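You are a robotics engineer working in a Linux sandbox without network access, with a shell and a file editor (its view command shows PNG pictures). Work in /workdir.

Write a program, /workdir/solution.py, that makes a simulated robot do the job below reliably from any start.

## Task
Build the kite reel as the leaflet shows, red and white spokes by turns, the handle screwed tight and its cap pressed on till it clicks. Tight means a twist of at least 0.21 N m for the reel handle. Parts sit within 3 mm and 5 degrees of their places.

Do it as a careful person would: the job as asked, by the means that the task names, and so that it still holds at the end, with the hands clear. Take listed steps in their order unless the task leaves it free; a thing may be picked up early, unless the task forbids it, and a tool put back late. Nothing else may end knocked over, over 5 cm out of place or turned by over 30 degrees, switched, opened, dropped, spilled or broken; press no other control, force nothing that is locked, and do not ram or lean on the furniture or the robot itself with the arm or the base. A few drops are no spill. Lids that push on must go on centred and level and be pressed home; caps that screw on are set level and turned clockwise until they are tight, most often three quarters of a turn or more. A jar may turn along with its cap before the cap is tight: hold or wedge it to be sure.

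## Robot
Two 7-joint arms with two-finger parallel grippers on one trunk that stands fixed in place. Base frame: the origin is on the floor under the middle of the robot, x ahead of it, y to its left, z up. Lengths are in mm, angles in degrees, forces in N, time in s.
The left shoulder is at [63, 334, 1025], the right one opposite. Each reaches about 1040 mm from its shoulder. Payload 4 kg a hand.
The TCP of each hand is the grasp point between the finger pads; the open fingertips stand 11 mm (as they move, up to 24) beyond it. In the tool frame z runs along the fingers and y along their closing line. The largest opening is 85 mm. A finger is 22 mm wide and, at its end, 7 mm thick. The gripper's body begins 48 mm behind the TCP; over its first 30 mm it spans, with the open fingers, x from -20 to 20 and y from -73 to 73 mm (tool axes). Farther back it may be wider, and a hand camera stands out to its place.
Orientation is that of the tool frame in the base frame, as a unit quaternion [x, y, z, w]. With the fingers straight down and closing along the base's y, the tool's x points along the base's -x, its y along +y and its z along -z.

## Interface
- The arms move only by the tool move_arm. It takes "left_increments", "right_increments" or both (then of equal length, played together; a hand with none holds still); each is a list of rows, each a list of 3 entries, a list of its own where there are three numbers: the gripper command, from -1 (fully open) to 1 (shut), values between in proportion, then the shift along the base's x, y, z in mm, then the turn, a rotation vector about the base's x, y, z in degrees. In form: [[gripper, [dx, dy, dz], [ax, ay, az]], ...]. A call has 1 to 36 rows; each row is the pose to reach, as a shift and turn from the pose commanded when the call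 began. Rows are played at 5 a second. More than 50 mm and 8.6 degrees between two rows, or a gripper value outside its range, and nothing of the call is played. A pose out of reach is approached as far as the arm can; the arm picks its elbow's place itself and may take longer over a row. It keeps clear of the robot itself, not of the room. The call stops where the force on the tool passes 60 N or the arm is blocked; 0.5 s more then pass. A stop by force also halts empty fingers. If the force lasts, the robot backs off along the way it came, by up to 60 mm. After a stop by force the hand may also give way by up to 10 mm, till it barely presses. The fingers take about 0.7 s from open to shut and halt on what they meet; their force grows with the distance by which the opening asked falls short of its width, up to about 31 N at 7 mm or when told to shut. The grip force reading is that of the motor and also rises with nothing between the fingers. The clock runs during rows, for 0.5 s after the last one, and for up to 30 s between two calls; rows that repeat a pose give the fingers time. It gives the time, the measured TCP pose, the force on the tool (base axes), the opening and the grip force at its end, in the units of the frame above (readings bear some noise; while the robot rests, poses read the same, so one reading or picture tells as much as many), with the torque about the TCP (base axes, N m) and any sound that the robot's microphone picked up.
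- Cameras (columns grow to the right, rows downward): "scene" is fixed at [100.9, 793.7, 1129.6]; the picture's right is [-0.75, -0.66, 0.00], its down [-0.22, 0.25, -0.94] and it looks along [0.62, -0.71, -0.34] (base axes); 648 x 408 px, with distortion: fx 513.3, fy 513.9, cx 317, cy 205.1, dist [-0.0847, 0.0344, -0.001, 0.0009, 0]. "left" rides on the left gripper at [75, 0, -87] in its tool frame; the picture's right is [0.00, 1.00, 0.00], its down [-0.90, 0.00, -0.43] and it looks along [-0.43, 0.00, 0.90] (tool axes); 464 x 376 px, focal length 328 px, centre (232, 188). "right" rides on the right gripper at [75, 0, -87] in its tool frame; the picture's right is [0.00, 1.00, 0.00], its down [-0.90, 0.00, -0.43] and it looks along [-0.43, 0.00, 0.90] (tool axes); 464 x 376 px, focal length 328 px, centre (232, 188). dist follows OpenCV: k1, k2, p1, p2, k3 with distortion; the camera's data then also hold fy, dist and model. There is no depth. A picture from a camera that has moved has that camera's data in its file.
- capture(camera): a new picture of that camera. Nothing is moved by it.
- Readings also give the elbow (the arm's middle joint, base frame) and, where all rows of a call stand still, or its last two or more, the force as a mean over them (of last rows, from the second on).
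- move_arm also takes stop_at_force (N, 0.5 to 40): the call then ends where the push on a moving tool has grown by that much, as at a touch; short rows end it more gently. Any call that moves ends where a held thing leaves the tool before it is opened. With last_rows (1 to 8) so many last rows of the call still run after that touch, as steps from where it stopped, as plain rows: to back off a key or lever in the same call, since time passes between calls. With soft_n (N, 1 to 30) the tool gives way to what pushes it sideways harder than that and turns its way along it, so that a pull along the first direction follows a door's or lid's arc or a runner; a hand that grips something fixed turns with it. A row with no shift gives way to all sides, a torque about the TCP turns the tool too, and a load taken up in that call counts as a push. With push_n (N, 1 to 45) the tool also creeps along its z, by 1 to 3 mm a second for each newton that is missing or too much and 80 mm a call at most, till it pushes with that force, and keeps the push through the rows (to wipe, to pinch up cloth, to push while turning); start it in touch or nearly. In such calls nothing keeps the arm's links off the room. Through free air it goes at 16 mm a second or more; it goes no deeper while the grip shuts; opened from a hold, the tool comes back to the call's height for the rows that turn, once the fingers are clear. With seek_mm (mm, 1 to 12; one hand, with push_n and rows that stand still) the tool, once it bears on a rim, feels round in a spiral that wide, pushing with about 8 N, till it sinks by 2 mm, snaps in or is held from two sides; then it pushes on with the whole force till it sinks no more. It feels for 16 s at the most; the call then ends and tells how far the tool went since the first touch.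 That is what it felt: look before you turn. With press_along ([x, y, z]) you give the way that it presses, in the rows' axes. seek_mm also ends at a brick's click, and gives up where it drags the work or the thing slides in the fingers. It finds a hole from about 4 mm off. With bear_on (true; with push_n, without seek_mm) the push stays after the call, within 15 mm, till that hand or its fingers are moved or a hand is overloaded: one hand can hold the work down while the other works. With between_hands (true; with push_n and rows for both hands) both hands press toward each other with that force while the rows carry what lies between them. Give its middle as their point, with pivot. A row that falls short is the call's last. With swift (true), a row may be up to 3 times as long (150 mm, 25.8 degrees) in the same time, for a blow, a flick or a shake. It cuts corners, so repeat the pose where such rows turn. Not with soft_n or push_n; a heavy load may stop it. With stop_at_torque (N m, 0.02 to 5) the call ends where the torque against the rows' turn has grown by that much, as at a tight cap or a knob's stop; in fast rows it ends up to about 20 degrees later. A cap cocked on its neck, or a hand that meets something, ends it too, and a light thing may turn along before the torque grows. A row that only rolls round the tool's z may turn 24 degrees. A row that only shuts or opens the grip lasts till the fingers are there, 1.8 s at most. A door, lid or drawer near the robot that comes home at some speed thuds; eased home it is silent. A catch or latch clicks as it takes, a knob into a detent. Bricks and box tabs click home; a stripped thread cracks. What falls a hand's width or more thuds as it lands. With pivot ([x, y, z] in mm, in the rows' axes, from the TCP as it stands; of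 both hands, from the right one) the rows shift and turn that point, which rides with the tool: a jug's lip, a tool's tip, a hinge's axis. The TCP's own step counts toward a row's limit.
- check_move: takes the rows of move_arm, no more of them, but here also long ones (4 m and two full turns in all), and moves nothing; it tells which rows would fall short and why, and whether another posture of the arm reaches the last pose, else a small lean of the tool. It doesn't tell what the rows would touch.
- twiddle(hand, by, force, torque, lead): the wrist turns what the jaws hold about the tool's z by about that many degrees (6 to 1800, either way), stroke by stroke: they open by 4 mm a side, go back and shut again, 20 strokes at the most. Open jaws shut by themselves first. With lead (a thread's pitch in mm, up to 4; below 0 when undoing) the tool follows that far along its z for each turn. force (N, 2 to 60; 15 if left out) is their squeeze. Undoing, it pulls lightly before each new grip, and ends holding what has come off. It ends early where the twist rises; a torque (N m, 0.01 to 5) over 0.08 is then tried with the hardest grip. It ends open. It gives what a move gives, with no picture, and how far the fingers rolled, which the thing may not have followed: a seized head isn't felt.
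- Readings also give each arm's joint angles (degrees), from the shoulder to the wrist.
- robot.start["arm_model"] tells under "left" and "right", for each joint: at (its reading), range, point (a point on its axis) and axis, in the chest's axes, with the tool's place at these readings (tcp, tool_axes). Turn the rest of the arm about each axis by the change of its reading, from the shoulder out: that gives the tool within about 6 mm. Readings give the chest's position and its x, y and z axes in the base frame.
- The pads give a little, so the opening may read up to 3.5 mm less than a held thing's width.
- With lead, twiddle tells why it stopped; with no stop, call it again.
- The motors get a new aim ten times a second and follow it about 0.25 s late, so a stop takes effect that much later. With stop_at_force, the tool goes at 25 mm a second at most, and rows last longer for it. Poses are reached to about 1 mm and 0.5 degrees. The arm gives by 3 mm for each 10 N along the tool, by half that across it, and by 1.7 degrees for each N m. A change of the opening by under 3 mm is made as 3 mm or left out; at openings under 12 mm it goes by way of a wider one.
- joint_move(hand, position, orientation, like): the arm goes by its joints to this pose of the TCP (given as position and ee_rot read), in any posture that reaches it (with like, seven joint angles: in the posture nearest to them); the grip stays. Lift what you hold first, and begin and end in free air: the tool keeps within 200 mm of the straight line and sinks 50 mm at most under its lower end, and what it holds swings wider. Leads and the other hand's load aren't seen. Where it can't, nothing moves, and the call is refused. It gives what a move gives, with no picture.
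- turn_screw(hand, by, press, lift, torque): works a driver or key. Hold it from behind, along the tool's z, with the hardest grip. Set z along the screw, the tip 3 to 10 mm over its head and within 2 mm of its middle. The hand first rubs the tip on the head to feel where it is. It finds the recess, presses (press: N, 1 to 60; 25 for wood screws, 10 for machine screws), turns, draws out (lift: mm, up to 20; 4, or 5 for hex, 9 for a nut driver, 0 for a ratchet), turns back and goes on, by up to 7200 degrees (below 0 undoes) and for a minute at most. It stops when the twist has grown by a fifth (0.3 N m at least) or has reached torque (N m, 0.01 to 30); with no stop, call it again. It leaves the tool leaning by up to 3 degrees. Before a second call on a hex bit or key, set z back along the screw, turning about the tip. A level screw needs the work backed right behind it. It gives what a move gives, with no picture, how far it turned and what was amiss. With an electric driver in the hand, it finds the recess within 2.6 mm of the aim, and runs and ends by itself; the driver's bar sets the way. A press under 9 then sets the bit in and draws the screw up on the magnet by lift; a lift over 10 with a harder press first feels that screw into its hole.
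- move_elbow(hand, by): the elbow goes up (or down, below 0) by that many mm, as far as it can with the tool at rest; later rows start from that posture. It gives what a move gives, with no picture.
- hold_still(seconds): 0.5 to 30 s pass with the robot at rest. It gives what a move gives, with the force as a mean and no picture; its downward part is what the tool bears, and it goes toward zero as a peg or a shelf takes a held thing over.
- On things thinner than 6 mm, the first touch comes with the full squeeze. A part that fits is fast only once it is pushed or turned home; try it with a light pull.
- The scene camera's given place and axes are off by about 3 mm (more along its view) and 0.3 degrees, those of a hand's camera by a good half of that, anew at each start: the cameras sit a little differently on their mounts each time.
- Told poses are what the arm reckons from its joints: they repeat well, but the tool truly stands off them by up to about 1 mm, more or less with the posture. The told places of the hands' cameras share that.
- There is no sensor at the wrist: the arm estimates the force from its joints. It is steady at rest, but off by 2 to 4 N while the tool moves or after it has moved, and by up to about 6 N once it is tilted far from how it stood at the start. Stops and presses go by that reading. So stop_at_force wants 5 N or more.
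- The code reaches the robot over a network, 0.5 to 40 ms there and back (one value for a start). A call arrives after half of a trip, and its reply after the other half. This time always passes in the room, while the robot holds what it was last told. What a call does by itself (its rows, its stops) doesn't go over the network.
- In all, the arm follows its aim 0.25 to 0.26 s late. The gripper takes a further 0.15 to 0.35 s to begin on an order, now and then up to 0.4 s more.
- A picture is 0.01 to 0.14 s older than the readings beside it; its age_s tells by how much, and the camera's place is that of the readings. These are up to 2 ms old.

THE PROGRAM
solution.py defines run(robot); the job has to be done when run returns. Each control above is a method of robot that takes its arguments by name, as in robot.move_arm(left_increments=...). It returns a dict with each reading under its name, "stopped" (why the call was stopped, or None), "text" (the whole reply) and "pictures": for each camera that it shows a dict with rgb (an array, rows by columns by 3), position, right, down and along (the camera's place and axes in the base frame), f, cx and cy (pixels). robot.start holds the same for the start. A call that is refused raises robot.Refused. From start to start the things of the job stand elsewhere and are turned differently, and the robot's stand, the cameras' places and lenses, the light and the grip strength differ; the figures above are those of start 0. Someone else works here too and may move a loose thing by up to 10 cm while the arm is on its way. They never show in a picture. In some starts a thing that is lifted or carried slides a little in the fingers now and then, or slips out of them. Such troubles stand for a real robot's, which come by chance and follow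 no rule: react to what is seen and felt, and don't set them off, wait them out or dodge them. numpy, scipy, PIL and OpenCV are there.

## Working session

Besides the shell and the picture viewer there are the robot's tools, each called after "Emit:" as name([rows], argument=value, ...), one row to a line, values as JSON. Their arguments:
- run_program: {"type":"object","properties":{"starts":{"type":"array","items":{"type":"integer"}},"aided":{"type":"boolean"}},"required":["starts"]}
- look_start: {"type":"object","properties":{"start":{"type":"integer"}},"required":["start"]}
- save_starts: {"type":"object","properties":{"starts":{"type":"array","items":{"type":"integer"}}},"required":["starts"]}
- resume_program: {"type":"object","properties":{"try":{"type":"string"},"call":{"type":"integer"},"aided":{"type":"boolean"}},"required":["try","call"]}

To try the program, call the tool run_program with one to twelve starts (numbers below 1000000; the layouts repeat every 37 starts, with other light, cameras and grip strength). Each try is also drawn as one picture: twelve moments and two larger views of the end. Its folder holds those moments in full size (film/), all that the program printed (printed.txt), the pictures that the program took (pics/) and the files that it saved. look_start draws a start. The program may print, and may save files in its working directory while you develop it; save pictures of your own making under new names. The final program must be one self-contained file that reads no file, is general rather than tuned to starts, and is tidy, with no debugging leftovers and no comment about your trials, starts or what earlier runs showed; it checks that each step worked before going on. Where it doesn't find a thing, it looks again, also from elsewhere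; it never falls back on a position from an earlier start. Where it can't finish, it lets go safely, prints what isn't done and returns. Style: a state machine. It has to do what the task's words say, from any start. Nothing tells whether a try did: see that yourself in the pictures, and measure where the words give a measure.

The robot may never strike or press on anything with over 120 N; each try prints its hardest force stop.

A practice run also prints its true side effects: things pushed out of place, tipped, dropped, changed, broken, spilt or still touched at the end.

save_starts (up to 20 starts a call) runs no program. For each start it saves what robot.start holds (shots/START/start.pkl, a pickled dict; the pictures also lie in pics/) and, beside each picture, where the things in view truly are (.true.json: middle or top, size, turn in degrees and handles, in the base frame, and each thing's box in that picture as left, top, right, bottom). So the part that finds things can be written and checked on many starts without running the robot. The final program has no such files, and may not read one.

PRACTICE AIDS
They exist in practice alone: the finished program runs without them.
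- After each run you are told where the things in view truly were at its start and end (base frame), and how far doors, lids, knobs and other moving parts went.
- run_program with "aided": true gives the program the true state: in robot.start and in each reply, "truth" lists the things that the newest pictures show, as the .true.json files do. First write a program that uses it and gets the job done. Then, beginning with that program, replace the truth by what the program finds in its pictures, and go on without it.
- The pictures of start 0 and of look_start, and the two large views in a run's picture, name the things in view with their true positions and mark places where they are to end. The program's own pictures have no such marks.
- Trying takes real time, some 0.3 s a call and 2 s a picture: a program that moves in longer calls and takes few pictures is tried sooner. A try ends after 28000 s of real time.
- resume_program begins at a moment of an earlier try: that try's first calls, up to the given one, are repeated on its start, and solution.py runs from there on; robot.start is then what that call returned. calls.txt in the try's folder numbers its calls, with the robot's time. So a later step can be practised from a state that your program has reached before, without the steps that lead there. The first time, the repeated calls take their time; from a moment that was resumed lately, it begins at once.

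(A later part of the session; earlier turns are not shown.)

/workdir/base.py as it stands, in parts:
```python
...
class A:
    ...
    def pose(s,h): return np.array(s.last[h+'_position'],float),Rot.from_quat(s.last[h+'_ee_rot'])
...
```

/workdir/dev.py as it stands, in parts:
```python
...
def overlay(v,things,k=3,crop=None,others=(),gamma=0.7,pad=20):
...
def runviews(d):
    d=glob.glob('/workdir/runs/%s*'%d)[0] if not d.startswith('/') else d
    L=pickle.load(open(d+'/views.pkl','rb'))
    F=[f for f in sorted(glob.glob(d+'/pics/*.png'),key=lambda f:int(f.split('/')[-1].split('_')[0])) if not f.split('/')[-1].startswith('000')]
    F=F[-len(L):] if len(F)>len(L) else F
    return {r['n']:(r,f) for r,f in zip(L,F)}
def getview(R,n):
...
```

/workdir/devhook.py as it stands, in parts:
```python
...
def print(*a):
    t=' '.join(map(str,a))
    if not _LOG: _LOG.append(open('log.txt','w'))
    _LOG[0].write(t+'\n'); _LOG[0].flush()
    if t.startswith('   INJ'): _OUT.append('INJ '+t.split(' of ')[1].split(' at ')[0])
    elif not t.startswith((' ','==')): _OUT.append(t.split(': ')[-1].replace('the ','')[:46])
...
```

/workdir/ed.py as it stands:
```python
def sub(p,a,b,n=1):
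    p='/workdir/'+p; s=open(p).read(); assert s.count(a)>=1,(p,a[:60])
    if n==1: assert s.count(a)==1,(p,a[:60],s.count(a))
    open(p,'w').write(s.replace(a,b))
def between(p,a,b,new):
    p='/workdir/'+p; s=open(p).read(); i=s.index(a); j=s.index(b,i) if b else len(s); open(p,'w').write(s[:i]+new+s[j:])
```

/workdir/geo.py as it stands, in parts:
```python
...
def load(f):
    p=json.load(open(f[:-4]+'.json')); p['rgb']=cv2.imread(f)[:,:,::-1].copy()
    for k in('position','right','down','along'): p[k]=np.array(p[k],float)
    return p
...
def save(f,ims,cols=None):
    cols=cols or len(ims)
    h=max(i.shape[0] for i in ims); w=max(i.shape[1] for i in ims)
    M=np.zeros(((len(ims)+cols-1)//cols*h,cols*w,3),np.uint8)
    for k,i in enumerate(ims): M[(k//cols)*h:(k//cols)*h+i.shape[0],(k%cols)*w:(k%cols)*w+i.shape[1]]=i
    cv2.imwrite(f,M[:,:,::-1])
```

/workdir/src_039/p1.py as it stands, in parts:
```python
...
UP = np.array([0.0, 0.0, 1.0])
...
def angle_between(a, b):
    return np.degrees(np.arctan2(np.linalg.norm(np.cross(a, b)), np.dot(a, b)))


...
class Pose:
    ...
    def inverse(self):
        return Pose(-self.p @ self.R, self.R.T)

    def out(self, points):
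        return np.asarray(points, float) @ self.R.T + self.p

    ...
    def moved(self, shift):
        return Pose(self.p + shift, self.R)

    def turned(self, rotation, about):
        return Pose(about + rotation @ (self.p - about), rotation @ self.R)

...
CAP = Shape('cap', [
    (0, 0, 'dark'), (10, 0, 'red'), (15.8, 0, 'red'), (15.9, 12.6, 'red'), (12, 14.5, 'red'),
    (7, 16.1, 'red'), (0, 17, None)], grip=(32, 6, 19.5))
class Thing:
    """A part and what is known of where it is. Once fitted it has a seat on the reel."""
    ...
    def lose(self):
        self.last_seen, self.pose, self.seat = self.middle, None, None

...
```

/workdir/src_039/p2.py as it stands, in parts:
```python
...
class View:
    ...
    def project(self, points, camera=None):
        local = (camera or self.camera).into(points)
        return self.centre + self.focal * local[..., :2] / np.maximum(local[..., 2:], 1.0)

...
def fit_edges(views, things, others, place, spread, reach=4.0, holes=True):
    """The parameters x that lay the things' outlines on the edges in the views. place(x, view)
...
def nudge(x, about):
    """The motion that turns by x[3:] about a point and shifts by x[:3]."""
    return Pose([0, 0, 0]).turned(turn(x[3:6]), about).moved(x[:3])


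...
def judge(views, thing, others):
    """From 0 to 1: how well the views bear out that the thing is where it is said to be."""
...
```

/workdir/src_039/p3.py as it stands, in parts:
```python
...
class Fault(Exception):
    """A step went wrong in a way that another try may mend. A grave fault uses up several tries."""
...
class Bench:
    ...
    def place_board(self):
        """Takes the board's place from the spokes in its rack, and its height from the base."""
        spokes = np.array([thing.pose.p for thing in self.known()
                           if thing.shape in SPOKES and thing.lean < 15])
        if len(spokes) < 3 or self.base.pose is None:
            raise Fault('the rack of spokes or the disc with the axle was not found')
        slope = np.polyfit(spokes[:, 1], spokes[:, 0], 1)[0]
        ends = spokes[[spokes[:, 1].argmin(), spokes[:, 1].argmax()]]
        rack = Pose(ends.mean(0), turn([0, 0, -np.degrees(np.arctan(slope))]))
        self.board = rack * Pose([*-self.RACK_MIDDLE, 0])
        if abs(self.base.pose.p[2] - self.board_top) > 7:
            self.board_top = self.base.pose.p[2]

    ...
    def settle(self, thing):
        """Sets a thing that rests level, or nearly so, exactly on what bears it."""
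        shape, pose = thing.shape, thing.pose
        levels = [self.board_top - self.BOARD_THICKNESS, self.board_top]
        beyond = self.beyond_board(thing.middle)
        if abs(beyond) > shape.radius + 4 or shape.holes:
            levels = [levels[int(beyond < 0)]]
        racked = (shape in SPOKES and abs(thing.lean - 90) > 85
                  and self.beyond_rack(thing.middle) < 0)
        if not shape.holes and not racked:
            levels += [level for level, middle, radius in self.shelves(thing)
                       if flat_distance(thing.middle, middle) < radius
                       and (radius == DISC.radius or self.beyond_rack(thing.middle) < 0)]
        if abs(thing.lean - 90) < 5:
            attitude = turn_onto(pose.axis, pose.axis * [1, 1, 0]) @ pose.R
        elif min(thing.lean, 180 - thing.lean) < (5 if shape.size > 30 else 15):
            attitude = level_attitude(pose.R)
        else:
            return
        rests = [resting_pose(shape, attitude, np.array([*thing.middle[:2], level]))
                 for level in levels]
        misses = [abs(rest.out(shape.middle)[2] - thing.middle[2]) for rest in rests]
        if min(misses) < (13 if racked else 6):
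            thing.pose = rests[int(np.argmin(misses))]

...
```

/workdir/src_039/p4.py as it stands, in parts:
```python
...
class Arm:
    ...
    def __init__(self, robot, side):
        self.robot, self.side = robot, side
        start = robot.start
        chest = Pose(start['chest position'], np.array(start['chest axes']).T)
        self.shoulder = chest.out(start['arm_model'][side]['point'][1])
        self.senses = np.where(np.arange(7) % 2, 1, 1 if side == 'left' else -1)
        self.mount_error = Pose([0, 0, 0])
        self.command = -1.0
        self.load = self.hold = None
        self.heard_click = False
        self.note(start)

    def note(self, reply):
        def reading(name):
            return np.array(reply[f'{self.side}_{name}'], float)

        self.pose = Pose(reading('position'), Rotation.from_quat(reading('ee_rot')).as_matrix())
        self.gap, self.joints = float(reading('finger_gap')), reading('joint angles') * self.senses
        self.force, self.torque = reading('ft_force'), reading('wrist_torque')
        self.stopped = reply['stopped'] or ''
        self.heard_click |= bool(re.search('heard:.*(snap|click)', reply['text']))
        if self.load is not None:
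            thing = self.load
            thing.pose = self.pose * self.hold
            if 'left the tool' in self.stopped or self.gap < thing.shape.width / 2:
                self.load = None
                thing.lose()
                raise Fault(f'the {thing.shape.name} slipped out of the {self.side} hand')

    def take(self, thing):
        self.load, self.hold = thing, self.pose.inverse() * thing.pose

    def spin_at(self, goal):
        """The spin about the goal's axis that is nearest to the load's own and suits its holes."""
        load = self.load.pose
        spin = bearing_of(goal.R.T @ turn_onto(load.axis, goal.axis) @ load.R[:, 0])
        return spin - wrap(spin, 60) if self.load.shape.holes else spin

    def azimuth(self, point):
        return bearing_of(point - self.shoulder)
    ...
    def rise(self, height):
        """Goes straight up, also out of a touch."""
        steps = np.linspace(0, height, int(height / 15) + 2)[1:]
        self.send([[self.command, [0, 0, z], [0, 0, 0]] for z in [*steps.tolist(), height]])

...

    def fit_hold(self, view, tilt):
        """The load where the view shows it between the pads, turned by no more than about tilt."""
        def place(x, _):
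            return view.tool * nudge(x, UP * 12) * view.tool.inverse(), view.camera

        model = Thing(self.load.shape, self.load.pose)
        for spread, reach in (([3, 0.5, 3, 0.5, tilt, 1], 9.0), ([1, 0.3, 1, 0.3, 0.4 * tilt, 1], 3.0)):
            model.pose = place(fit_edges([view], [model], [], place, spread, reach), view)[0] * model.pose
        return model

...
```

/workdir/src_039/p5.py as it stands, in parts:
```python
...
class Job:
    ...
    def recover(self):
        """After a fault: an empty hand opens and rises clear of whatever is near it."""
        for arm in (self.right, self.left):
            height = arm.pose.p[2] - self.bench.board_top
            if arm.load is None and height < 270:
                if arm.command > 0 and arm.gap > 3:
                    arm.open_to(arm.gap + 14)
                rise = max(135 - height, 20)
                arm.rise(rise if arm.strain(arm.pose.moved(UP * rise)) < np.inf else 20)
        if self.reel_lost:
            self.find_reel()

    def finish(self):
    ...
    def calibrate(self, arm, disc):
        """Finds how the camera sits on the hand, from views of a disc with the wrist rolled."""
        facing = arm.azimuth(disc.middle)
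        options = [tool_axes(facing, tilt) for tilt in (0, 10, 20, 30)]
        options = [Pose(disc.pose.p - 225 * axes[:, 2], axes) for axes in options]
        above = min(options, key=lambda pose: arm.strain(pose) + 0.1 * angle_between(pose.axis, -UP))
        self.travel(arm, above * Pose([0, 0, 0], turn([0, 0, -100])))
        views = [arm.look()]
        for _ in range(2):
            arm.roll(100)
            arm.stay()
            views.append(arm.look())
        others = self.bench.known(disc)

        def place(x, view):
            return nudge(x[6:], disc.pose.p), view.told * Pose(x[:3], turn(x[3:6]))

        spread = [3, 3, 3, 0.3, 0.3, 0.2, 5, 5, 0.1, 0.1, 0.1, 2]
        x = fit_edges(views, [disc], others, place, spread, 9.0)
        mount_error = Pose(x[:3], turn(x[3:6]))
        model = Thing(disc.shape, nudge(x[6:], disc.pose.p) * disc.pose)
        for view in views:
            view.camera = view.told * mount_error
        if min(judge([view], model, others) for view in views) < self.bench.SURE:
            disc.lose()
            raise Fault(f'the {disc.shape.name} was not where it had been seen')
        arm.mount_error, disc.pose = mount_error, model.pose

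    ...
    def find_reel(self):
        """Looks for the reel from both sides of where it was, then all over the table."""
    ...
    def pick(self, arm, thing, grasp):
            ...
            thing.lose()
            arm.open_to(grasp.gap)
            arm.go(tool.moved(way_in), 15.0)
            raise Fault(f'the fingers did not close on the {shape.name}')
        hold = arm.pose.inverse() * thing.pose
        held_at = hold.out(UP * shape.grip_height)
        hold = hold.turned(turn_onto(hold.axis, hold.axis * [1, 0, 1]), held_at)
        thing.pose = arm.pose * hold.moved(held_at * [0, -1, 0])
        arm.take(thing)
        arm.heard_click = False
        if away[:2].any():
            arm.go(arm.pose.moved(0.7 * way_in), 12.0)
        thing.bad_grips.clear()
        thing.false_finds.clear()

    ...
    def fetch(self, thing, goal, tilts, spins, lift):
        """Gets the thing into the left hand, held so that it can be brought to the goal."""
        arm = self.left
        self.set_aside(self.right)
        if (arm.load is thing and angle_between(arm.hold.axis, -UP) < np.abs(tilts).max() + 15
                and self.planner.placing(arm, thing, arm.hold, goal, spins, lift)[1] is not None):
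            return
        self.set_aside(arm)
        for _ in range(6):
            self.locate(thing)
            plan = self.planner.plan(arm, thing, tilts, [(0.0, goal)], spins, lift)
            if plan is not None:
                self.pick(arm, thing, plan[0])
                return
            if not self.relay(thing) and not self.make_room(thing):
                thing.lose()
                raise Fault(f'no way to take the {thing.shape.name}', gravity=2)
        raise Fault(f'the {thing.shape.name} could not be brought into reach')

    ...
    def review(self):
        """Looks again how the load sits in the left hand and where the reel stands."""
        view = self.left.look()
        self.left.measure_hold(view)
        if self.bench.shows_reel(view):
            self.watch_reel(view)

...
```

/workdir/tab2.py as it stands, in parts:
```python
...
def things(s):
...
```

```bash
cd /workdir && cat ed.py; sed -n 200,314p src/p1.py; cat src/p2.py
```

```text
def sub(p,a,b,n=1):
    p='/workdir/'+p; s=open(p).read(); assert s.count(a)>=1,(p,a[:60])
    if n==1: assert s.count(a)==1,(p,a[:60],s.count(a))
    open(p,'w').write(s.replace(a,b))
def between(p,a,b,new):
    p='/workdir/'+p; s=open(p).read(); i=s.index(a); j=s.index(b,i) if b else len(s); open(p,'w').write(s[:i]+new+s[j:])
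    (16, 22.6, 'blue'), (5.3, 22.6, 'bore'), (0, 22.6, None)], grip=(43, 20, 16.5), holes=(5.8, 12))
HUB = Shape('hub', [
    (0, 0, 'dark'), (5.3, 0, 'wood'), (15.6, 0, 'wood'), (15.6, 65.3, 'wood'), (5.3, 65.3, 'dark'),
    (0, 65.3, None)], grip=(32, 54, 16), two_way=True)
SPOKES = RED_SPOKE, WHITE_SPOKE = spoke_shape('red'), spoke_shape('white')
BEARING = Shape('ball bearing', [
    (5.1, 0, 'steel'), (8.2, 0, 'seal'), (12.3, 0, 'steel'), (14.6, 0, 'steel'),
    (14.6, 9, 'steel'), (12.3, 9, 'seal'), (8.2, 9, 'steel'), (5.1, 9, 'bore')],
    grip=(29, 5, 20), two_way=True)
COLLAR = Shape('brass collar', [
    (5.2, 0, 'brass'), (10.6, 0, 'brass'), (10.6, 12, 'brass'), (5.2, 12, 'bore')],
    grip=(21, 6, 20), two_way=True)
HANDLE = Shape('handle', [
    (0, 15, 'bore'), (5, 15, 'bore'), (5, 0, 'brass'), (13.3, 0, 'brass'), (13.3, 17.1, 'brown'),
    (15.5, 24.4, 'brown'), (15.9, 84.5, 'brown'), (14.5, 89.9, 'brown'), (10.1, 89.9, 'wood'),
    (10.1, 96.5, 'wood'), (8.6, 99, 'wood'), (0, 99, None)], grip=(32, 67, 12))
CAP = Shape('cap', [
    (0, 0, 'dark'), (10, 0, 'red'), (15.8, 0, 'red'), (15.9, 12.6, 'red'), (12, 14.5, 'red'),
    (7, 16.1, 'red'), (0, 17, None)], grip=(32, 6, 19.5))


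class Thing:
    """A part and what is known of where it is. Once fitted it has a seat on the reel."""

    def __init__(self, shape, pose=None):
        self.shape, self.pose = shape, pose
        self.seat = None
        self.last_seen = None
        self.views = []
        self.bad_grips = []
        self.false_finds = []

    @property
    def middle(self):
        return self.pose.out(self.shape.middle)

    @property
    def skin(self):
        return self.pose.out(self.shape.skin)

    @property
    def lean(self):
        return angle_between(self.pose.axis, UP)

    @property
    def hull(self):
        """The skin with its upper faces a little sunk, as a fingertip may come close to those."""
        return self.skin - UP * 2.2 * (self.shape.skin_normals @ self.pose.R[2] > 0.95)[:, None]

    def lose(self):
        self.last_seen, self.pose, self.seat = self.middle, None, None

    def refute(self):
        """A closer look has shown that the thing is not there."""
        self.false_finds.append(self.middle)
        self.lose()

    def distances(self, points):
        """How far the points lie outside the cylinder that encloses the thing."""
        local = self.pose.into(points) - self.shape.middle
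        beyond = np.stack([np.hypot(local[..., 0], local[..., 1]) - self.shape.radius,
                           np.abs(local[..., 2]) - self.shape.height / 2], -1)
        return np.linalg.norm(np.maximum(beyond, 0), axis=-1) + np.minimum(beyond.max(-1), 0)

    def overlaps(self, other):
        inner = self.middle + 0.7 * (self.skin - self.middle)
        return other.shape.contains(other.pose.into(inner)).mean() > 0.1


def unhidden(eye, points, things):
    """Which points are not hidden from the eye by these things."""
    steps = np.concatenate([np.geomspace(0.8, 20, 12), np.arange(25, 170, 5.0)])
    seen = np.ones(len(points), bool)
    towards = unit(eye - points)
    for thing in things:
        offset = thing.middle - points
        aside = (offset ** 2).sum(1) - (offset * towards).sum(1) ** 2
        near = seen & (aside < thing.shape.size ** 2)
        if near.any():
            rays = points[near, None] + towards[near, None] * steps[:, None]
            seen[near] = ~thing.shape.contains(thing.pose.into(rays)).any(1)
    return seen


CAMERA = np.array([75.0, 0.0, -87.0])


def tool_axes(yaw, tilt=0.0):
    """Fingers down, the camera on the side of this yaw, the fingers swung toward it by tilt."""
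    return turn([0, 0, yaw]) @ turn([0, -tilt, 0]) @ OVER


def finger_length(gap):
    return 24 - 13 * (gap / 85) ** 2.5


def hand_boxes(gap):
    """The hand as boxes (lowest and highest corner) in the tool frame, for y above 0."""
    inner, tip = gap / 2, finger_length(gap)
    return np.array([
        [[-11, inner, tip - 38], [11, inner + 7, tip]],
        [[-14, inner + 1, -50], [14, inner + 16, tip - 33]],
        [[-12, inner + 8, -60], [12, inner + 29, tip - 42]],
        [[-12, inner + 8, -78], [12, max(54, inner + 31), tip - 56]],
        [[-20, 0, -78], [20, max(64, inner + 31), -48]],
        [[-52, 0, -140], [42, 64, -78]],
        [[40, 0, -125], [102, 26, -72]],
        [[-52, 0, -330], [48, 48, -140]]], float)


def box_distances(points, boxes):
    """How far each point (tool frame) lies outside each box; below 0 inside."""
    mirrored = np.stack([points[..., 0], np.abs(points[..., 1]), points[..., 2]], -1)[..., None, :]
    beyond = np.maximum(boxes[:, 0] - mirrored, mirrored - boxes[:, 1])
    return np.linalg.norm(np.maximum(beyond, 0), axis=-1) + np.minimum(beyond.max(-1), 0)


# ---------------------------------------------------------------- pictures

def lookup(image, pixels):
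    """The image's values at these (column, row) places, which come as a 2-D array."""
    pixels = pixels.astype(np.float32)
    return cv2.remap(image, pixels[..., 0], pixels[..., 1], cv2.INTER_LINEAR,
                     borderMode=cv2.BORDER_REPLICATE)


class View:
    """A picture from a hand's camera, with where the camera and the fingers stood."""

    def __init__(self, picture, side, tool, gap, mount_error):
        axes = np.array([picture[key] for key in ('right', 'down', 'along')], float).T
        self.told = Pose(picture['position'], Rotation.from_matrix(axes).as_matrix())
        self.camera = self.told * mount_error
        self.side, self.tool, self.gap = side, tool, gap
        self.focal = picture['f']
        self.centre = np.array([picture['cx'], picture['cy']]) - 0.5
        self.rgb = cv2.GaussianBlur(np.asarray(picture['rgb'], np.float32), (0, 0), 0.8)
        self.limit = np.array(self.rgb.shape[1::-1]) - 1
        light = cv2.GaussianBlur(self.rgb.mean(2), (0, 0), 3)[..., None] + 25
        self.slopes = [cv2.Sobel(self.rgb, cv2.CV_32F, dx, 1 - dx) / (8 * light) for dx in (1, 0)]

    def project(self, points, camera=None):
        local = (camera or self.camera).into(points)
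        return self.centre + self.focal * local[..., :2] / np.maximum(local[..., 2:], 1.0)

    def scale(self, point):
        """Millimetres per pixel at this point."""
        return max(self.camera.into(point)[2], 30.0) / self.focal

    def frames(self, pixels, margin=3):
        return ((pixels > margin) & (pixels < self.limit - margin)).all(-1)

    def past_fingers(self, points):
        """Which points lie in the picture and are not hidden by the fingers."""
        seen = self.frames(self.project(points))
        start, run = self.tool.into(points), (self.camera.p - points) @ self.tool.R
        for (low, high), side in itertools.product(hand_boxes(self.gap)[:5], (1, -1)):
            mirror = np.array([1, side, 1])
            ends = (np.array([low, high])[:, None] - start * mirror) / (run * mirror + 1e-9)
            seen &= np.maximum(ends.min(0).max(1), 0.0) > np.minimum(ends.max(0).min(1), 1.0)
        return seen

    def sees(self, points, things):
        seen = self.past_fingers(points)
        seen[seen] = unhidden(self.camera.p, points[seen], things)
        return seen

    def outline(self, thing, others=(), spacing=4.0, holes=True, whole=False):
        """The thing's visible edges (whole: all that it does not hide itself): points in its
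        own frame, and normals in the picture."""
        points, tangents = thing.shape.outline(
            thing.pose.into(self.camera.p), spacing * self.scale(thing.middle), holes)
        screens = [thing] + [other for other in others if other is not thing]
        placed = thing.pose.out(points)
        seen = unhidden(self.camera.p, placed, screens) if whole else self.sees(placed, screens)
        points, tangents = points[seen], tangents[seen]
        along = unit(self.project(thing.pose.out(points + 0.1 * tangents))
                     - self.project(thing.pose.out(points)))
        return points, along[:, ::-1] * [1, -1]

    def edge_peaks(self, pixels, normals, reach):
        """Offsets along each normal, and the strength of the edge that peaks at each."""
        steps = np.arange(-reach - 0.5, reach + 0.6, 0.5)
        track = pixels[:, None] + steps[:, None] * normals[:, None]
        by_column, by_row = (lookup(slope, track) for slope in self.slopes)
        nx, ny = normals[:, 0, None, None], normals[:, 1, None, None]
        across = np.linalg.norm(by_column * nx + by_row * ny, axis=-1)
        along = np.linalg.norm(by_column * ny - by_row * nx, axis=-1)
        smooth = cv2.GaussianBlur(across, (5, 1), 1.0)
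        before, here, after = smooth[:, :-2], smooth[:, 1:-1], smooth[:, 2:]
        peak = (here > before) & (here >= after)
        offsets = steps[1:-1] + peak * 0.25 * (after - before) / np.maximum(
            2 * here - before - after, 1e-9)
        return offsets, peak * edge_strength(across, along)[:, 1:-1]

    def open_pixels(self):
        """Which pixels show something other than the fingers."""
        columns, rows = np.meshgrid(np.arange(self.limit[0] + 1), np.arange(self.limit[1] + 1))
        rays = (np.stack([columns, rows], -1)[::2, ::2] - self.centre) / self.focal
        far = self.camera.out(300 * np.dstack([rays, np.ones(rays.shape[:2])]))
        seen = self.past_fingers(far.reshape(-1, 3)).reshape(rays.shape[:2])
        return seen[rows // 2, columns // 2]

    def edge_maps(self, slack):
        """For each of eight directions, the strongest edge within slack pixels of each pixel."""
        maps = []
        for angle in np.arange(8) * np.pi / 8:
            across, along = (np.linalg.norm(self.slopes[0] * np.cos(a) + self.slopes[1] * np.sin(a),
                                            axis=-1) for a in (angle, angle + np.pi / 2))
            maps.append(self.widen(edge_strength(across, along), slack, 0.3))
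        return np.array(maps)

    def widen(self, image, slack, unseen):
        image = cv2.dilate(image.astype(np.float32), np.ones((2 * slack + 1,) * 2, np.uint8))
        return np.where(self.open_pixels, image, np.float32(unseen))

    def cells(self, points):
        """Row and column of the pixel nearest to each point."""
        pixels = np.clip(self.project(points) + 0.5, 0, self.limit).astype(int)
        return pixels[..., 1], pixels[..., 0]


def likeness(rgb, paint):
    """From 0 to 1: how well these colours go with the paint."""
    def above(value, low, high):
        return np.clip((value - low) / (high - low), 0, 1)

    logs = np.log(rgb + 8)
    red, yellow, light = logs[..., 0] - logs[..., 1], logs[..., 1] - logs[..., 2], rgb.mean(-1)
    grey = above(np.abs(red), 0.35, 0.15) * above(np.abs(yellow), 0.42, 0.25)
    warm = above(red, -0.05, 0.05) * above(yellow, 0.1, 0.25)
    if paint == 'blue':
        return above(yellow, 0.0, -0.15)
    if paint == 'red':
        return above(red - np.maximum(yellow, 0), 0.05, 0.3) * above(red, 0.25, 0.4)
    if paint == 'white':
        return np.maximum(grey, 0.4 * warm) * above(light, 15, 40)
    if paint == 'steel':
        return np.maximum(grey, 0.3)
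    if paint == 'seal':
        return grey * above(light, 190, 150)
    if paint == 'dark':
        return above(light, 110, 60)
    if paint == 'brass':
        return np.maximum.reduce([warm * above(yellow - red, 0.4, 0.7), above(light, 185, 210),
                                  warm * (0.3 + 0.4 * above(light, 45, 25))])
    if paint == 'brown':
        return above(red, 0.3, 0.48) * above(red - yellow, 0.5, 0.25) * above(light, 140, 105)
    return warm * above(red - yellow, 0.4, 0.1) * above(light, 12, 30)


def edge_strength(across, along):
    """From 0 to 1: how surely these slopes across and along a line show an edge on it."""
    slope = np.maximum(across - 1.5 * along, 0) ** 2
    return slope / (slope + 0.04 ** 2)


def fit_edges(views, things, others, place, spread, reach=4.0, holes=True):
    """The parameters x that lay the things' outlines on the edges in the views. place(x, view)
    gives the things' motion and the camera's pose; spread is how far x may stray from 0."""
    spread = np.asarray(spread, float)
    x = np.zeros(len(spread))
    for width in (reach / 2, max(reach / 4, 1.0), 0.7):
        slopes, offsets, strengths = [], [], []
        for view in views:
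            motion, camera = place(x, view)
            models = [Thing(thing.shape, motion * thing.pose) for thing in things]
            outlines = [view.outline(model, [*models, *others], holes=holes) for model in models]
            points = np.concatenate([thing.pose.out(outline[0])
                                     for thing, outline in zip(things, outlines)])
            normals = np.concatenate([outline[1] for outline in outlines])
            if len(points) < 8:
                continue
            pixels = view.project(motion.out(points), camera)
            nudged = [place(x + 0.01 * step, view) for step in np.eye(len(x))]
            slopes.append(np.stack([((view.project(m.out(points), c) - pixels) * normals).sum(1)
                                    for m, c in nudged], 1) / 0.01)
            offset, strength = view.edge_peaks(pixels, normals, reach)
            offsets.append(offset)
            strengths.append(strength)
        if not slopes:
            break
        slopes, offsets, strengths = map(np.concatenate, (slopes, offsets, strengths))
        step = np.zeros(len(x))
        for _ in range(8):
            misses = offsets - (slopes @ step)[:, None]
            votes = strengths * np.exp(-0.5 * (misses / width) ** 2)
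            votes /= votes.sum(1, keepdims=True) + 0.3
            weighted = slopes.T * votes.sum(1) / 2
            step = np.linalg.solve(weighted @ slopes + np.diag(spread ** -2),
                                   slopes.T @ (votes * offsets).sum(1) / 2 - x / spread ** 2)
        x += step
    return x


def nudge(x, about):
    """The motion that turns by x[3:] about a point and shifts by x[:3]."""
    return Pose([0, 0, 0]).turned(turn(x[3:6]), about).moved(x[:3])


def fit_motion(views, things, others, spread, reach=4.0, holes=True):
    """The small motion of the things, all together, that fits the views best."""
    def place(x, view):
        return nudge(x, things[0].middle), view.camera

    return nudge(fit_edges(views, things, others, place, spread, reach, holes), things[0].middle)


def fit_pose(views, thing, others, spread, reach=4.0, holes=True):
    return fit_motion(views, [thing], others, spread, reach, holes) * thing.pose


def judge(views, thing, others):
    """From 0 to 1: how well the views bear out that the thing is where it is said to be."""
    shape = thing.shape
    edges, cores, colours = [np.zeros(12)], [np.zeros(4)], {}
    for view in views:
        points, normals = view.outline(thing, others, holes=False)
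        if len(points) == 0:
            continue
        edges.append(view.edge_peaks(view.project(thing.pose.out(points)), normals, 1.5)[1].max(1))
        cores.append(edges[-1][np.hypot(points[:, 0], points[:, 1]) < 25])
        towards = unit(thing.pose.into(view.camera.p) - shape.skin)
        seen = (shape.skin_normals * towards).sum(1) > 0.35
        seen[seen] = view.sees(thing.skin[seen], [thing, *others])
        for paint in set(shape.skin_paints[seen]):
            cells = view.cells(thing.skin[seen & (shape.skin_paints == paint)])
            colours.setdefault(paint, []).extend(likeness(view.rgb[cells], paint))
    if not colours:
        return 0.0
    colour = np.average([np.log(np.mean(c) + 0.1) for c in colours.values()],
                        weights=[min(len(c), 30) for c in colours.values()])
    edge = 0.7 * np.concatenate(edges).mean() + 0.3 * np.concatenate(cores).mean()
    return float(edge * np.exp(colour))


def sweep(view, shape, attitudes, step, level, middle=None, radius=np.inf):
    """Scores and poses of the places in the view that look most like the shape resting on this
    level in one of these attitudes."""
    middle = view.camera.p if middle is None else middle
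    span = np.arange(-min(radius, 330), min(radius, 330), step)
    grid = np.stack(np.meshgrid(middle[0] + span, middle[1] + span, [level]), -1).reshape(-1, 3)
    grid = grid[view.open_pixels[view.cells(grid + UP * 10)]
                | view.open_pixels[view.cells(grid + UP * shape.height)]]
    if len(grid) == 0:
        return []
    slack = max(1, int(0.5 * step / view.scale(grid.mean(0)) + 0.3))
    edge_maps = view.edge_maps(slack)
    paint_maps = {paint: view.widen(likeness(view.rgb, paint), slack, 0.45)
                  for paint in set(shape.skin_paints)}
    found = []
    for attitude in attitudes:
        rest = resting_pose(shape, attitude, np.zeros(3))
        skin = rest.out(shape.skin)
        upper = (shape.skin_normals @ attitude[2] > 0.7) & (skin[:, 2] > 3)
        places, colour = grid, np.ones(len(grid))
        for paint in sorted(set(shape.skin_paints[upper])):
            points = skin[upper & (shape.skin_paints == paint)]
            points = points[np.linspace(0, len(points) - 1, 7).astype(int)]
            match = paint_maps[paint][view.cells(places[:, None] + points)].mean(1)
            keep = match > 0.48
            places, colour = places[keep], (colour * match)[keep]
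        tiles = np.floor(places[:, :2] / 70) @ [1, 1000]
        for tile in np.unique(tiles):
            inside = places[tiles == tile]
            model = Thing(shape, rest.moved(inside.mean(0)))
            points, normals = view.outline(model, spacing=5.0, holes=False, whole=True)
            directions = np.round(np.arctan2(normals[:, 1], normals[:, 0]) * 8 / np.pi).astype(int)
            cells = view.cells(inside[:, None] + rest.out(points))
            scores = edge_maps[(directions % 8, *cells)].mean(1) * colour[tiles == tile] ** 0.5
            for _ in range(2):
                best = inside[scores.argmax()]
                found.append((scores.max(), rest.moved(best)))
                scores = scores * (np.linalg.norm(inside - best, axis=1) > 20)
    return found


def resting_pose(shape, attitude, spot):
    """The shape in this attitude with its middle above the spot and its lowest point at it."""
    upright = attitude[2, 2]
    lowest = (shape.corners[:, 1] * upright
              - shape.corners[:, 0] * np.sqrt(max(1 - upright ** 2, 0))).min()
    return Pose(spot - attitude @ shape.middle * [1, 1, 0] - UP * lowest, attitude)


def fit_spin(views, disc, others, filled=()):
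    """The disc's pose, turned so that its holes, and the spokes in the filled ones, lie on
    those in the views. Of turns that fit equally well it takes the least."""
    radii, heights = np.array([SHOULDER if hole in filled else disc.shape.holes
                               for hole in range(6)]).T
    spins = np.arange(-30, 30, 1.0)
    centres = ring(SPOKE_CIRCLE, heights, np.radians(spins[:, None] + np.arange(0, 360, 60)))
    points = disc.pose.out(centres[:, :, None] + ring(radii[:, None], 0.0, np.arange(10) * np.pi / 5))
    scores = -0.01 * np.minimum(np.abs(spins), 3)
    for view in views:
        pixels = view.project(points)
        normals = unit(pixels - view.project(disc.pose.out(centres))[:, :, None])
        strengths = view.edge_peaks(pixels.reshape(-1, 2), normals.reshape(-1, 2), 1.5)[1].max(1)
        strengths[~view.sees(points.reshape(-1, 3), others)] = 0.15
        scores += strengths.reshape(len(spins), -1).mean(1)
    return disc.pose * Pose([0, 0, 0], turn([0, 0, spins[scores.argmax()]]))
```

```bash
cd /workdir && python3 - <<'E'
from ed import *
# 1. height of the discs
sub('src/p3.py',"        if min(misses) < (13 if racked else 6):","        if min(misses) < (13 if racked or shape.holes else 6):")
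sub('src/p3.py',"        if abs(self.base.pose.p[2] - self.board_top) > 7:","        if abs(self.base.pose.p[2] - self.board_top) > 13:")
sub('src/p5.py',"spread = [3, 3, 3, 0.3, 0.3, 0.2, 5, 5, 0.1, 0.1, 0.1, 2]","spread = [3, 3, 5, 0.3, 0.3, 0.2, 5, 5, 0.1, 0.1, 0.1, 2]")
# 2. slid onto a thinner stretch
sub('src/p4.py',"""        if self.load is not None:
            thing = self.load
            thing.pose = self.pose * self.hold
            if 'left the tool' in self.stopped or self.gap < thing.shape.width / 2:
                self.load = None
                thing.lose()
                raise Fault(f'the {thing.shape.name} slipped out of the {self.side} hand')

""","""        if self.load is not None:
            self.check_load()

    def check_load(self):
        \"\"\"It is a fault if the load is gone, or the fingers have closed on its thin end.\"\"\"
        thing = self.load
        thing.pose = self.pose * self.hold
        if 'left the tool' in self.stopped or self.gap < 4:
            self.load = None
            thing.lose()
            raise Fault(f'the {thing.shape.name} slipped out of the {self.side} hand')
        if self.gap < thing.shape.width - 4 and not self.by_the_end:
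            self.by_the_end = True
            thing.pose = thing.pose.moved(UP * -20)
            self.take(thing)
            raise Fault(f'the {thing.shape.name} has slid to the fingertips')

""")
sub('src/p4.py',"        self.heard_click = False\n        self.note(start)","        self.heard_click = self.by_the_end = False\n        self.note(start)")
sub('src/p5.py',"        arm.take(thing)\n        arm.heard_click = False","        arm.take(thing)\n        arm.heard_click = arm.by_the_end = False")
sub('src/p5.py',"""        if (arm.load is thing and angle_between(arm.hold.axis, -UP) < np.abs(tilts).max() + 15
                and self""","""        if (arm.load is thing and not arm.by_the_end
                and angle_between(arm.hold.axis, -UP) < np.abs(tilts).max() + 15
                and self""")
sub('src/p5.py',"""        if self.reel_lost:
            self.find_reel()
""","""        if self.left.load is not None and self.left.by_the_end:
            self.left.rise(20)
            self.review()
        if self.reel_lost:
            self.find_reel()
""")
sub('src/p5.py','''"""After a fault: an empty hand opens and rises clear of whatever is near it."""''','''"""After a fault: an empty hand opens and rises clear of whatever is near it. A load
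        that has slid far down may have pushed the reel."""''')
# 3. wider search for the slide
between('src/p4.py',"    def fit_hold(self","\n\n# ------",'''    def fit_hold(self, view, start, tilt):
        """The load where the view shows it between the pads, near the pose start and turned by
        no more than about tilt."""
        def place(x, _):
            return view.tool * nudge(x, UP * 12) * view.tool.inverse(), view.camera

        model = Thing(self.load.shape, start)
        for spread, reach in (([3, 0.5, 3, 0.5, tilt, 1], 9.0), ([1, 0.3, 1, 0.3, 0.4 * tilt, 1], 3.0)):
            model.pose = place(fit_edges([view], [model], [], place, spread, reach), view)[0] * model.pose
        return model

    def measure_hold(self, view):
        """Updates how the load sits in the fingers, if it has slid or turned. A turn does not
        show on the cap's round top, and only faintly on a thing that is held from the side."""
        thing, before = self.load, self.load.pose
        sideways = angle_between(self.hold.axis, -UP) > 35
        tilts = (0.2,) if thing.shape is CAP else (0.2, 5.0) if sideways else (5.0,)
        best = max(judge([view], thing, []), 0.14)
        for sag, tilt in itertools.product((0, 6, 12, 18), tilts):
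            if sag > 0 and (best > 0.4 or sag > thing.shape.height / 2):
                break
            slid = self.fit_hold(view, before.moved(UP * -sag), tilt)
            shift = np.linalg.norm(view.project(slid.skin) - view.project(thing.skin), axis=1).mean()
            score = judge([view], slid, [])
            if shift > 2.0 and score > (1.25 if sag else 1.1) * best:
                thing.pose = slid.pose
                self.take(thing)
            best = max(best, score)
''')
E
cat > t10.py <<'E'
from dev import *
import multiprocessing as mp
class A(Arm):
    def __init__(s): pass
def job(d):
    R=runviews(d); out=[]
    for n,(r,f) in R.items():
        if r['load'] is None: continue
        for off in (0,5,10,16):
            v,b=getview(R,n); a=A(); a.pose=v.tool; t=b.things[r['load']]
            if off>t.shape.height/2 : continue
            p0=t.pose; t.pose=p0.moved(UP*off); a.take(t); j0=judge([v],t,[]); a.measure_hold(v)
            out.append((d.split('/')[-1],n,t.shape.name,off,j0,judge([v],t,[]),*(t.pose.p-p0.p),angle_between(t.pose.axis,p0.axis)))
    return out
if __name__=='__main__':
    D=sorted(glob.glob('/workdir/runs/036_*')+glob.glob('/workdir/runs/039_*'))
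    O=sum(mp.Pool(8).map(job,D),[]); pickle.dump(O,open('/tmp/hold.pkl','wb'))
    for name in sorted({o[2] for o in O}):
        for off in (0,5,10,16):
            L=[o for o in O if o[2]==name and o[3]==off]
            if L:
                e=np.array([np.linalg.norm(o[6:9]) for o in L])
                print(name,off,len(L),'j0 med %.2f min %.2f'%(np.median([o[4] for o in L]),min(o[4] for o in L)),'err>2: %d >4: %d'%((e>2).sum(),(e>4).sum()))
    for o in O:
        if o[3]==0 and np.linalg.norm(o[6:9])>1.5: print(o[:3],np.round(o[4:],2))
E
nproc; time python3 t10.py
```

```text
2
ball bearing 0 21 j0 med 0.63 min 0.22 err>2: 2 >4: 0
brass collar 0 21 j0 med 0.35 min 0.08 err>2: 1 >4: 0
brass collar 5 21 j0 med 0.10 min 0.04 err>2: 1 >4: 1
cap 0 29 j0 med 0.59 min 0.21 err>2: 0 >4: 0
cap 5 29 j0 med 0.10 min 0.04 err>2: 2 >4: 2
disc with axle 0 4 j0 med 0.79 min 0.79 err>2: 0 >4: 0
disc with axle 5 4 j0 med 0.41 min 0.38 err>2: 0 >4: 0
disc with axle 10 4 j0 med 0.29 min 0.27 err>2: 0 >4: 0
disc with axle 16 4 j0 med 0.22 min 0.19 err>2: 4 >4: 3
drilled disc 0 22 j0 med 0.68 min 0.51 err>2: 0 >4: 0
drilled disc 5 22 j0 med 0.20 min 0.12 err>2: 0 >4: 0
drilled disc 10 22 j0 med 0.12 min 0.10 err>2: 1 >4: 0
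handle 0 55 j0 med 0.39 min 0.17 err>2: 4 >4: 2
handle 5 55 j0 med 0.19 min 0.11 err>2: 17 >4: 5
handle 10 55 j0 med 0.13 min 0.07 err>2: 15 >4: 5
handle 16 55 j0 med 0.14 min 0.06 err>2: 17 >4: 6
hub 0 28 j0 med 0.55 min 0.28 err>2: 2 >4: 1
hub 5 28 j0 med 0.30 min 0.13 err>2: 4 >4: 3
hub 10 28 j0 med 0.24 min 0.13 err>2: 13 >4: 12
hub 16 28 j0 med 0.23 min 0.14 err>2: 15 >4: 14
red spoke 0 72 j0 med 0.37 min 0.21 err>2: 2 >4: 1
red spoke 5 72 j0 med 0.24 min 0.08 err>2: 19 >4: 7
red spoke 10 72 j0 med 0.20 min 0.07 err>2: 24 >4: 20
red spoke 16 72 j0 med 0.18 min 0.09 err>2: 24 >4: 22
white spoke 0 70 j0 med 0.26 min 0.06 err>2: 3 >4: 1
white spoke 5 70 j0 med 0.14 min 0.05 err>2: 31 >4: 21
white spoke 10 70 j0 med 0.14 min 0.05 err>2: 31 >4: 25
white spoke 16 70 j0 med 0.14 min 0.05 err>2: 38 >4: 33
('036_start200', 290, 'handle') [0.39 0.65 0.63 1.09 1.19 0.37]
('036_start201', 58, 'hub') [ 0.36  0.71  0.97 -0.09 -1.2   0.33]
('036_start205', 235, 'brass collar') [ 0.08  0.47 -0.01  0.49 -3.93  4.3 ]
('036_start207', 129, 'red spoke') [ 0.23  0.36  0.15 -0.05 -2.7   0.22]
('036_start207', 170, 'white spoke') [ 0.23  0.3  -0.17  0.07 -2.32  0.4 ]
('036_start208', 208, 'ball bearing') [ 0.49  0.82  1.73 -0.78  1.13  1.78]
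('036_start208', 274, 'handle') [ 0.17  0.71  4.72 -7.37  0.24  3.93]
('039_start222', 158, 'white spoke') [ 0.13  0.31  1.11 -0.74 -1.25  0.2 ]
('039_start224', 58, 'hub') [ 0.3   0.72 -1.07 -0.92 -1.11  0.62]
('039_start225', 96, 'red spoke') [ 0.23  0.57 -1.13 -0.69 -1.24  0.58]
('039_start225', 120, 'red spoke') [ 0.25  0.51  0.13 -1.1  -1.06  0.46]
('039_start225', 327, 'handle') [ 0.19  0.55  0.01 -0.36 -4.    0.21]
('039_start226', 307, 'handle') [ 0.43  0.6  -1.27  2.71 -0.24  0.26]
('039_start227', 53, 'hub') [ 0.28  0.7   1.7  -0.68  5.62  0.48]
('039_start227', 73, 'red spoke') [ 0.41  0.63  1.5  -1.2   3.99  0.64]
('039_start229', 306, 'handle') [ 0.21  0.5   1.46 -0.85 -0.44  0.67]
('039_start229', 311, 'handle') [ 0.24  0.52  0.75  0.43 -2.3   0.58]
('039_start230', 216, 'ball bearing') [ 0.22  0.72  1.61 -0.91 -1.72  2.43]
('039_start230', 271, 'handle') [ 0.25  0.48  1.29 -1.39 -0.43  0.26]
('039_start231', 70, 'hub') [ 0.54  0.71  0.06 -3.16  0.55  0.83]
('039_start232', 167, 'white spoke') [ 0.14  0.32  1.87 -0.4   0.7   0.31]
('039_start232', 190, 'white spoke') [ 0.1   0.31  7.35 -1.13 -0.31  4.4 ]
real	0m58.408s
user	1m51.972s
sys	0m1.452s
```

```bash
cd /workdir && python3 - <<'E'
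from ed import *
between('src/p4.py',"        thing, before = self.load, self.load.pose","\n\n# ------",'''        thing = self.load
        sideways = angle_between(self.hold.axis, -UP) > 35
        tilts = (0.2,) if thing.shape is CAP else (0.2, 5.0) if sideways else (5.0,)
        sags = np.arange(0, min(thing.shape.height / 2, 20), 4.0)
        best, found = max(judge([view], thing, []), 0.14), thing
        for sag, tilt in itertools.product(sags if best < 0.45 else [0], tilts):
            slid = self.fit_hold(view, thing.pose.moved(UP * -sag), tilt)
            shift = np.linalg.norm(view.project(slid.skin) - view.project(found.skin), axis=1).mean()
            score = judge([view], slid, [])
            if shift > 2.0 and score > 1.1 * best:
                found = slid
            best = max(best, score) if found is slid or shift <= 2.0 else best
        thing.pose = found.pose
        self.take(thing)
''')
E
time python3 t10.py
```

```text
ball bearing 0 21 j0 med 0.63 min 0.22 err>2: 2 >4: 0
brass collar 0 21 j0 med 0.35 min 0.08 err>2: 1 >4: 0
brass collar 5 21 j0 med 0.10 min 0.04 err>2: 1 >4: 0
cap 0 29 j0 med 0.59 min 0.21 err>2: 0 >4: 0
cap 5 29 j0 med 0.10 min 0.04 err>2: 0 >4: 0
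disc with axle 0 4 j0 med 0.79 min 0.79 err>2: 0 >4: 0
disc with axle 5 4 j0 med 0.41 min 0.38 err>2: 0 >4: 0
disc with axle 10 4 j0 med 0.29 min 0.27 err>2: 0 >4: 0
disc with axle 16 4 j0 med 0.22 min 0.19 err>2: 0 >4: 0
drilled disc 0 22 j0 med 0.68 min 0.51 err>2: 0 >4: 0
drilled disc 5 22 j0 med 0.20 min 0.12 err>2: 0 >4: 0
drilled disc 10 22 j0 med 0.12 min 0.10 err>2: 0 >4: 0
handle 0 55 j0 med 0.39 min 0.17 err>2: 4 >4: 2
handle 5 55 j0 med 0.19 min 0.11 err>2: 4 >4: 2
handle 10 55 j0 med 0.13 min 0.07 err>2: 4 >4: 2
handle 16 55 j0 med 0.14 min 0.06 err>2: 4 >4: 2
hub 0 28 j0 med 0.55 min 0.28 err>2: 2 >4: 1
hub 5 28 j0 med 0.30 min 0.13 err>2: 2 >4: 1
hub 10 28 j0 med 0.24 min 0.13 err>2: 3 >4: 1
hub 16 28 j0 med 0.23 min 0.14 err>2: 3 >4: 2
red spoke 0 72 j0 med 0.37 min 0.21 err>2: 2 >4: 1
red spoke 5 72 j0 med 0.24 min 0.08 err>2: 5 >4: 4
red spoke 10 72 j0 med 0.20 min 0.07 err>2: 16 >4: 10
red spoke 16 72 j0 med 0.18 min 0.09 err>2: 15 >4: 13
white spoke 0 70 j0 med 0.26 min 0.06 err>2: 8 >4: 4
white spoke 5 70 j0 med 0.14 min 0.05 err>2: 28 >4: 15
white spoke 10 70 j0 med 0.14 min 0.05 err>2: 27 >4: 18
white spoke 16 70 j0 med 0.14 min 0.05 err>2: 23 >4: 17
('036_start200', 290, 'handle') [0.39 0.65 0.63 1.09 1.19 0.37]
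('036_start201', 58, 'hub') [ 0.36  0.71  0.97 -0.09 -1.2   0.33]
('036_start204', 168, 'white spoke') [ 0.19  0.38 -1.91  0.03 -1.19  4.64]
('036_start205', 151, 'white spoke') [ 0.24  0.35 -0.74  0.93 -1.77  4.57]
('036_start205', 173, 'white spoke') [  0.32   0.41  -0.9    0.7  -16.46   3.42]
('036_start205', 235, 'brass collar') [ 0.08  0.47 -0.01  0.49 -3.93  4.3 ]
('036_start207', 129, 'red spoke') [ 0.23  0.36  0.15 -0.05 -2.7   0.22]
('036_start207', 170, 'white spoke') [ 0.23  0.3  -0.17  0.07 -2.32  0.4 ]
('036_start208', 208, 'ball bearing') [ 0.49  0.82  1.73 -0.78  1.13  1.78]
('036_start208', 274, 'handle') [ 0.17  0.71  4.72 -7.37  0.24  3.93]
('039_start222', 158, 'white spoke') [ 0.13  0.31  1.11 -0.74 -1.25  0.2 ]
('039_start223', 160, 'white spoke') [ 0.21  0.28 -3.25 -0.42 -5.64  3.31]
('039_start224', 58, 'hub') [ 0.3   0.72 -1.07 -0.92 -1.11  0.62]
('039_start225', 96, 'red spoke') [ 0.23  0.57 -1.13 -0.69 -1.24  0.58]
('039_start225', 120, 'red spoke') [ 0.25  0.51  0.13 -1.1  -1.06  0.46]
('039_start225', 327, 'handle') [ 0.19  0.55  0.01 -0.36 -4.    0.21]
('039_start226', 153, 'white spoke') [ 0.15  0.28 -4.27 -0.03 -5.88  3.48]
('039_start226', 175, 'white spoke') [ 0.29  0.42 -1.35  0.36 -0.91  4.86]
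('039_start226', 307, 'handle') [ 0.43  0.6  -1.27  2.71 -0.24  0.26]
('039_start227', 53, 'hub') [ 0.28  0.7   1.7  -0.68  5.62  0.48]
('039_start227', 73, 'red spoke') [ 0.41  0.63  1.5  -1.2   3.99  0.64]
('039_start229', 306, 'handle') [ 0.21  0.5   1.46 -0.85 -0.44  0.67]
('039_start229', 311, 'handle') [ 0.24  0.52  0.75  0.43 -2.3   0.58]
('039_start230', 216, 'ball bearing') [ 0.22  0.72  1.61 -0.91 -1.72  2.43]
('039_start230', 271, 'handle') [ 0.25  0.48  1.29 -1.39 -0.43  0.26]
('039_start231', 70, 'hub') [ 0.54  0.71  0.06 -3.16  0.55  0.83]
('039_start232', 167, 'white spoke') [ 0.14  0.32  1.87 -0.4   0.7   0.31]
('039_start232', 190, 'white spoke') [ 0.1   0.35  4.64  1.22 -8.92  3.58]
real	1m37.896s
user	3m10.609s
sys	0m1.369s
```

```bash
cd /workdir && cat > t11.py <<'E'
from dev import *
ims=[]
for a in sys.argv[1:]:
    run,n=a.split('/'); R=runviews(run); v,b=getview(R,int(n)); t=b.things[v.rec['load']]
    raw=overlay(v,[],k=3,gamma=0.6); im=overlay(v,[t],k=3,gamma=0.6)
    for x in (raw,im):
        x=x[420:1020,540:860].copy(); cv2.putText(x,a[-7:]+' %.2f'%judge([v],t,[]),(5,25),0,0.8,(255,255,0),2); ims.append(x)
save('v/a.png',ims,6)
E
python3 t11.py 036_start205/173 039_start223/160 039_start226/153 036_start204/168 039_start232/190 039_start222/158
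```

```text
(no output)
```

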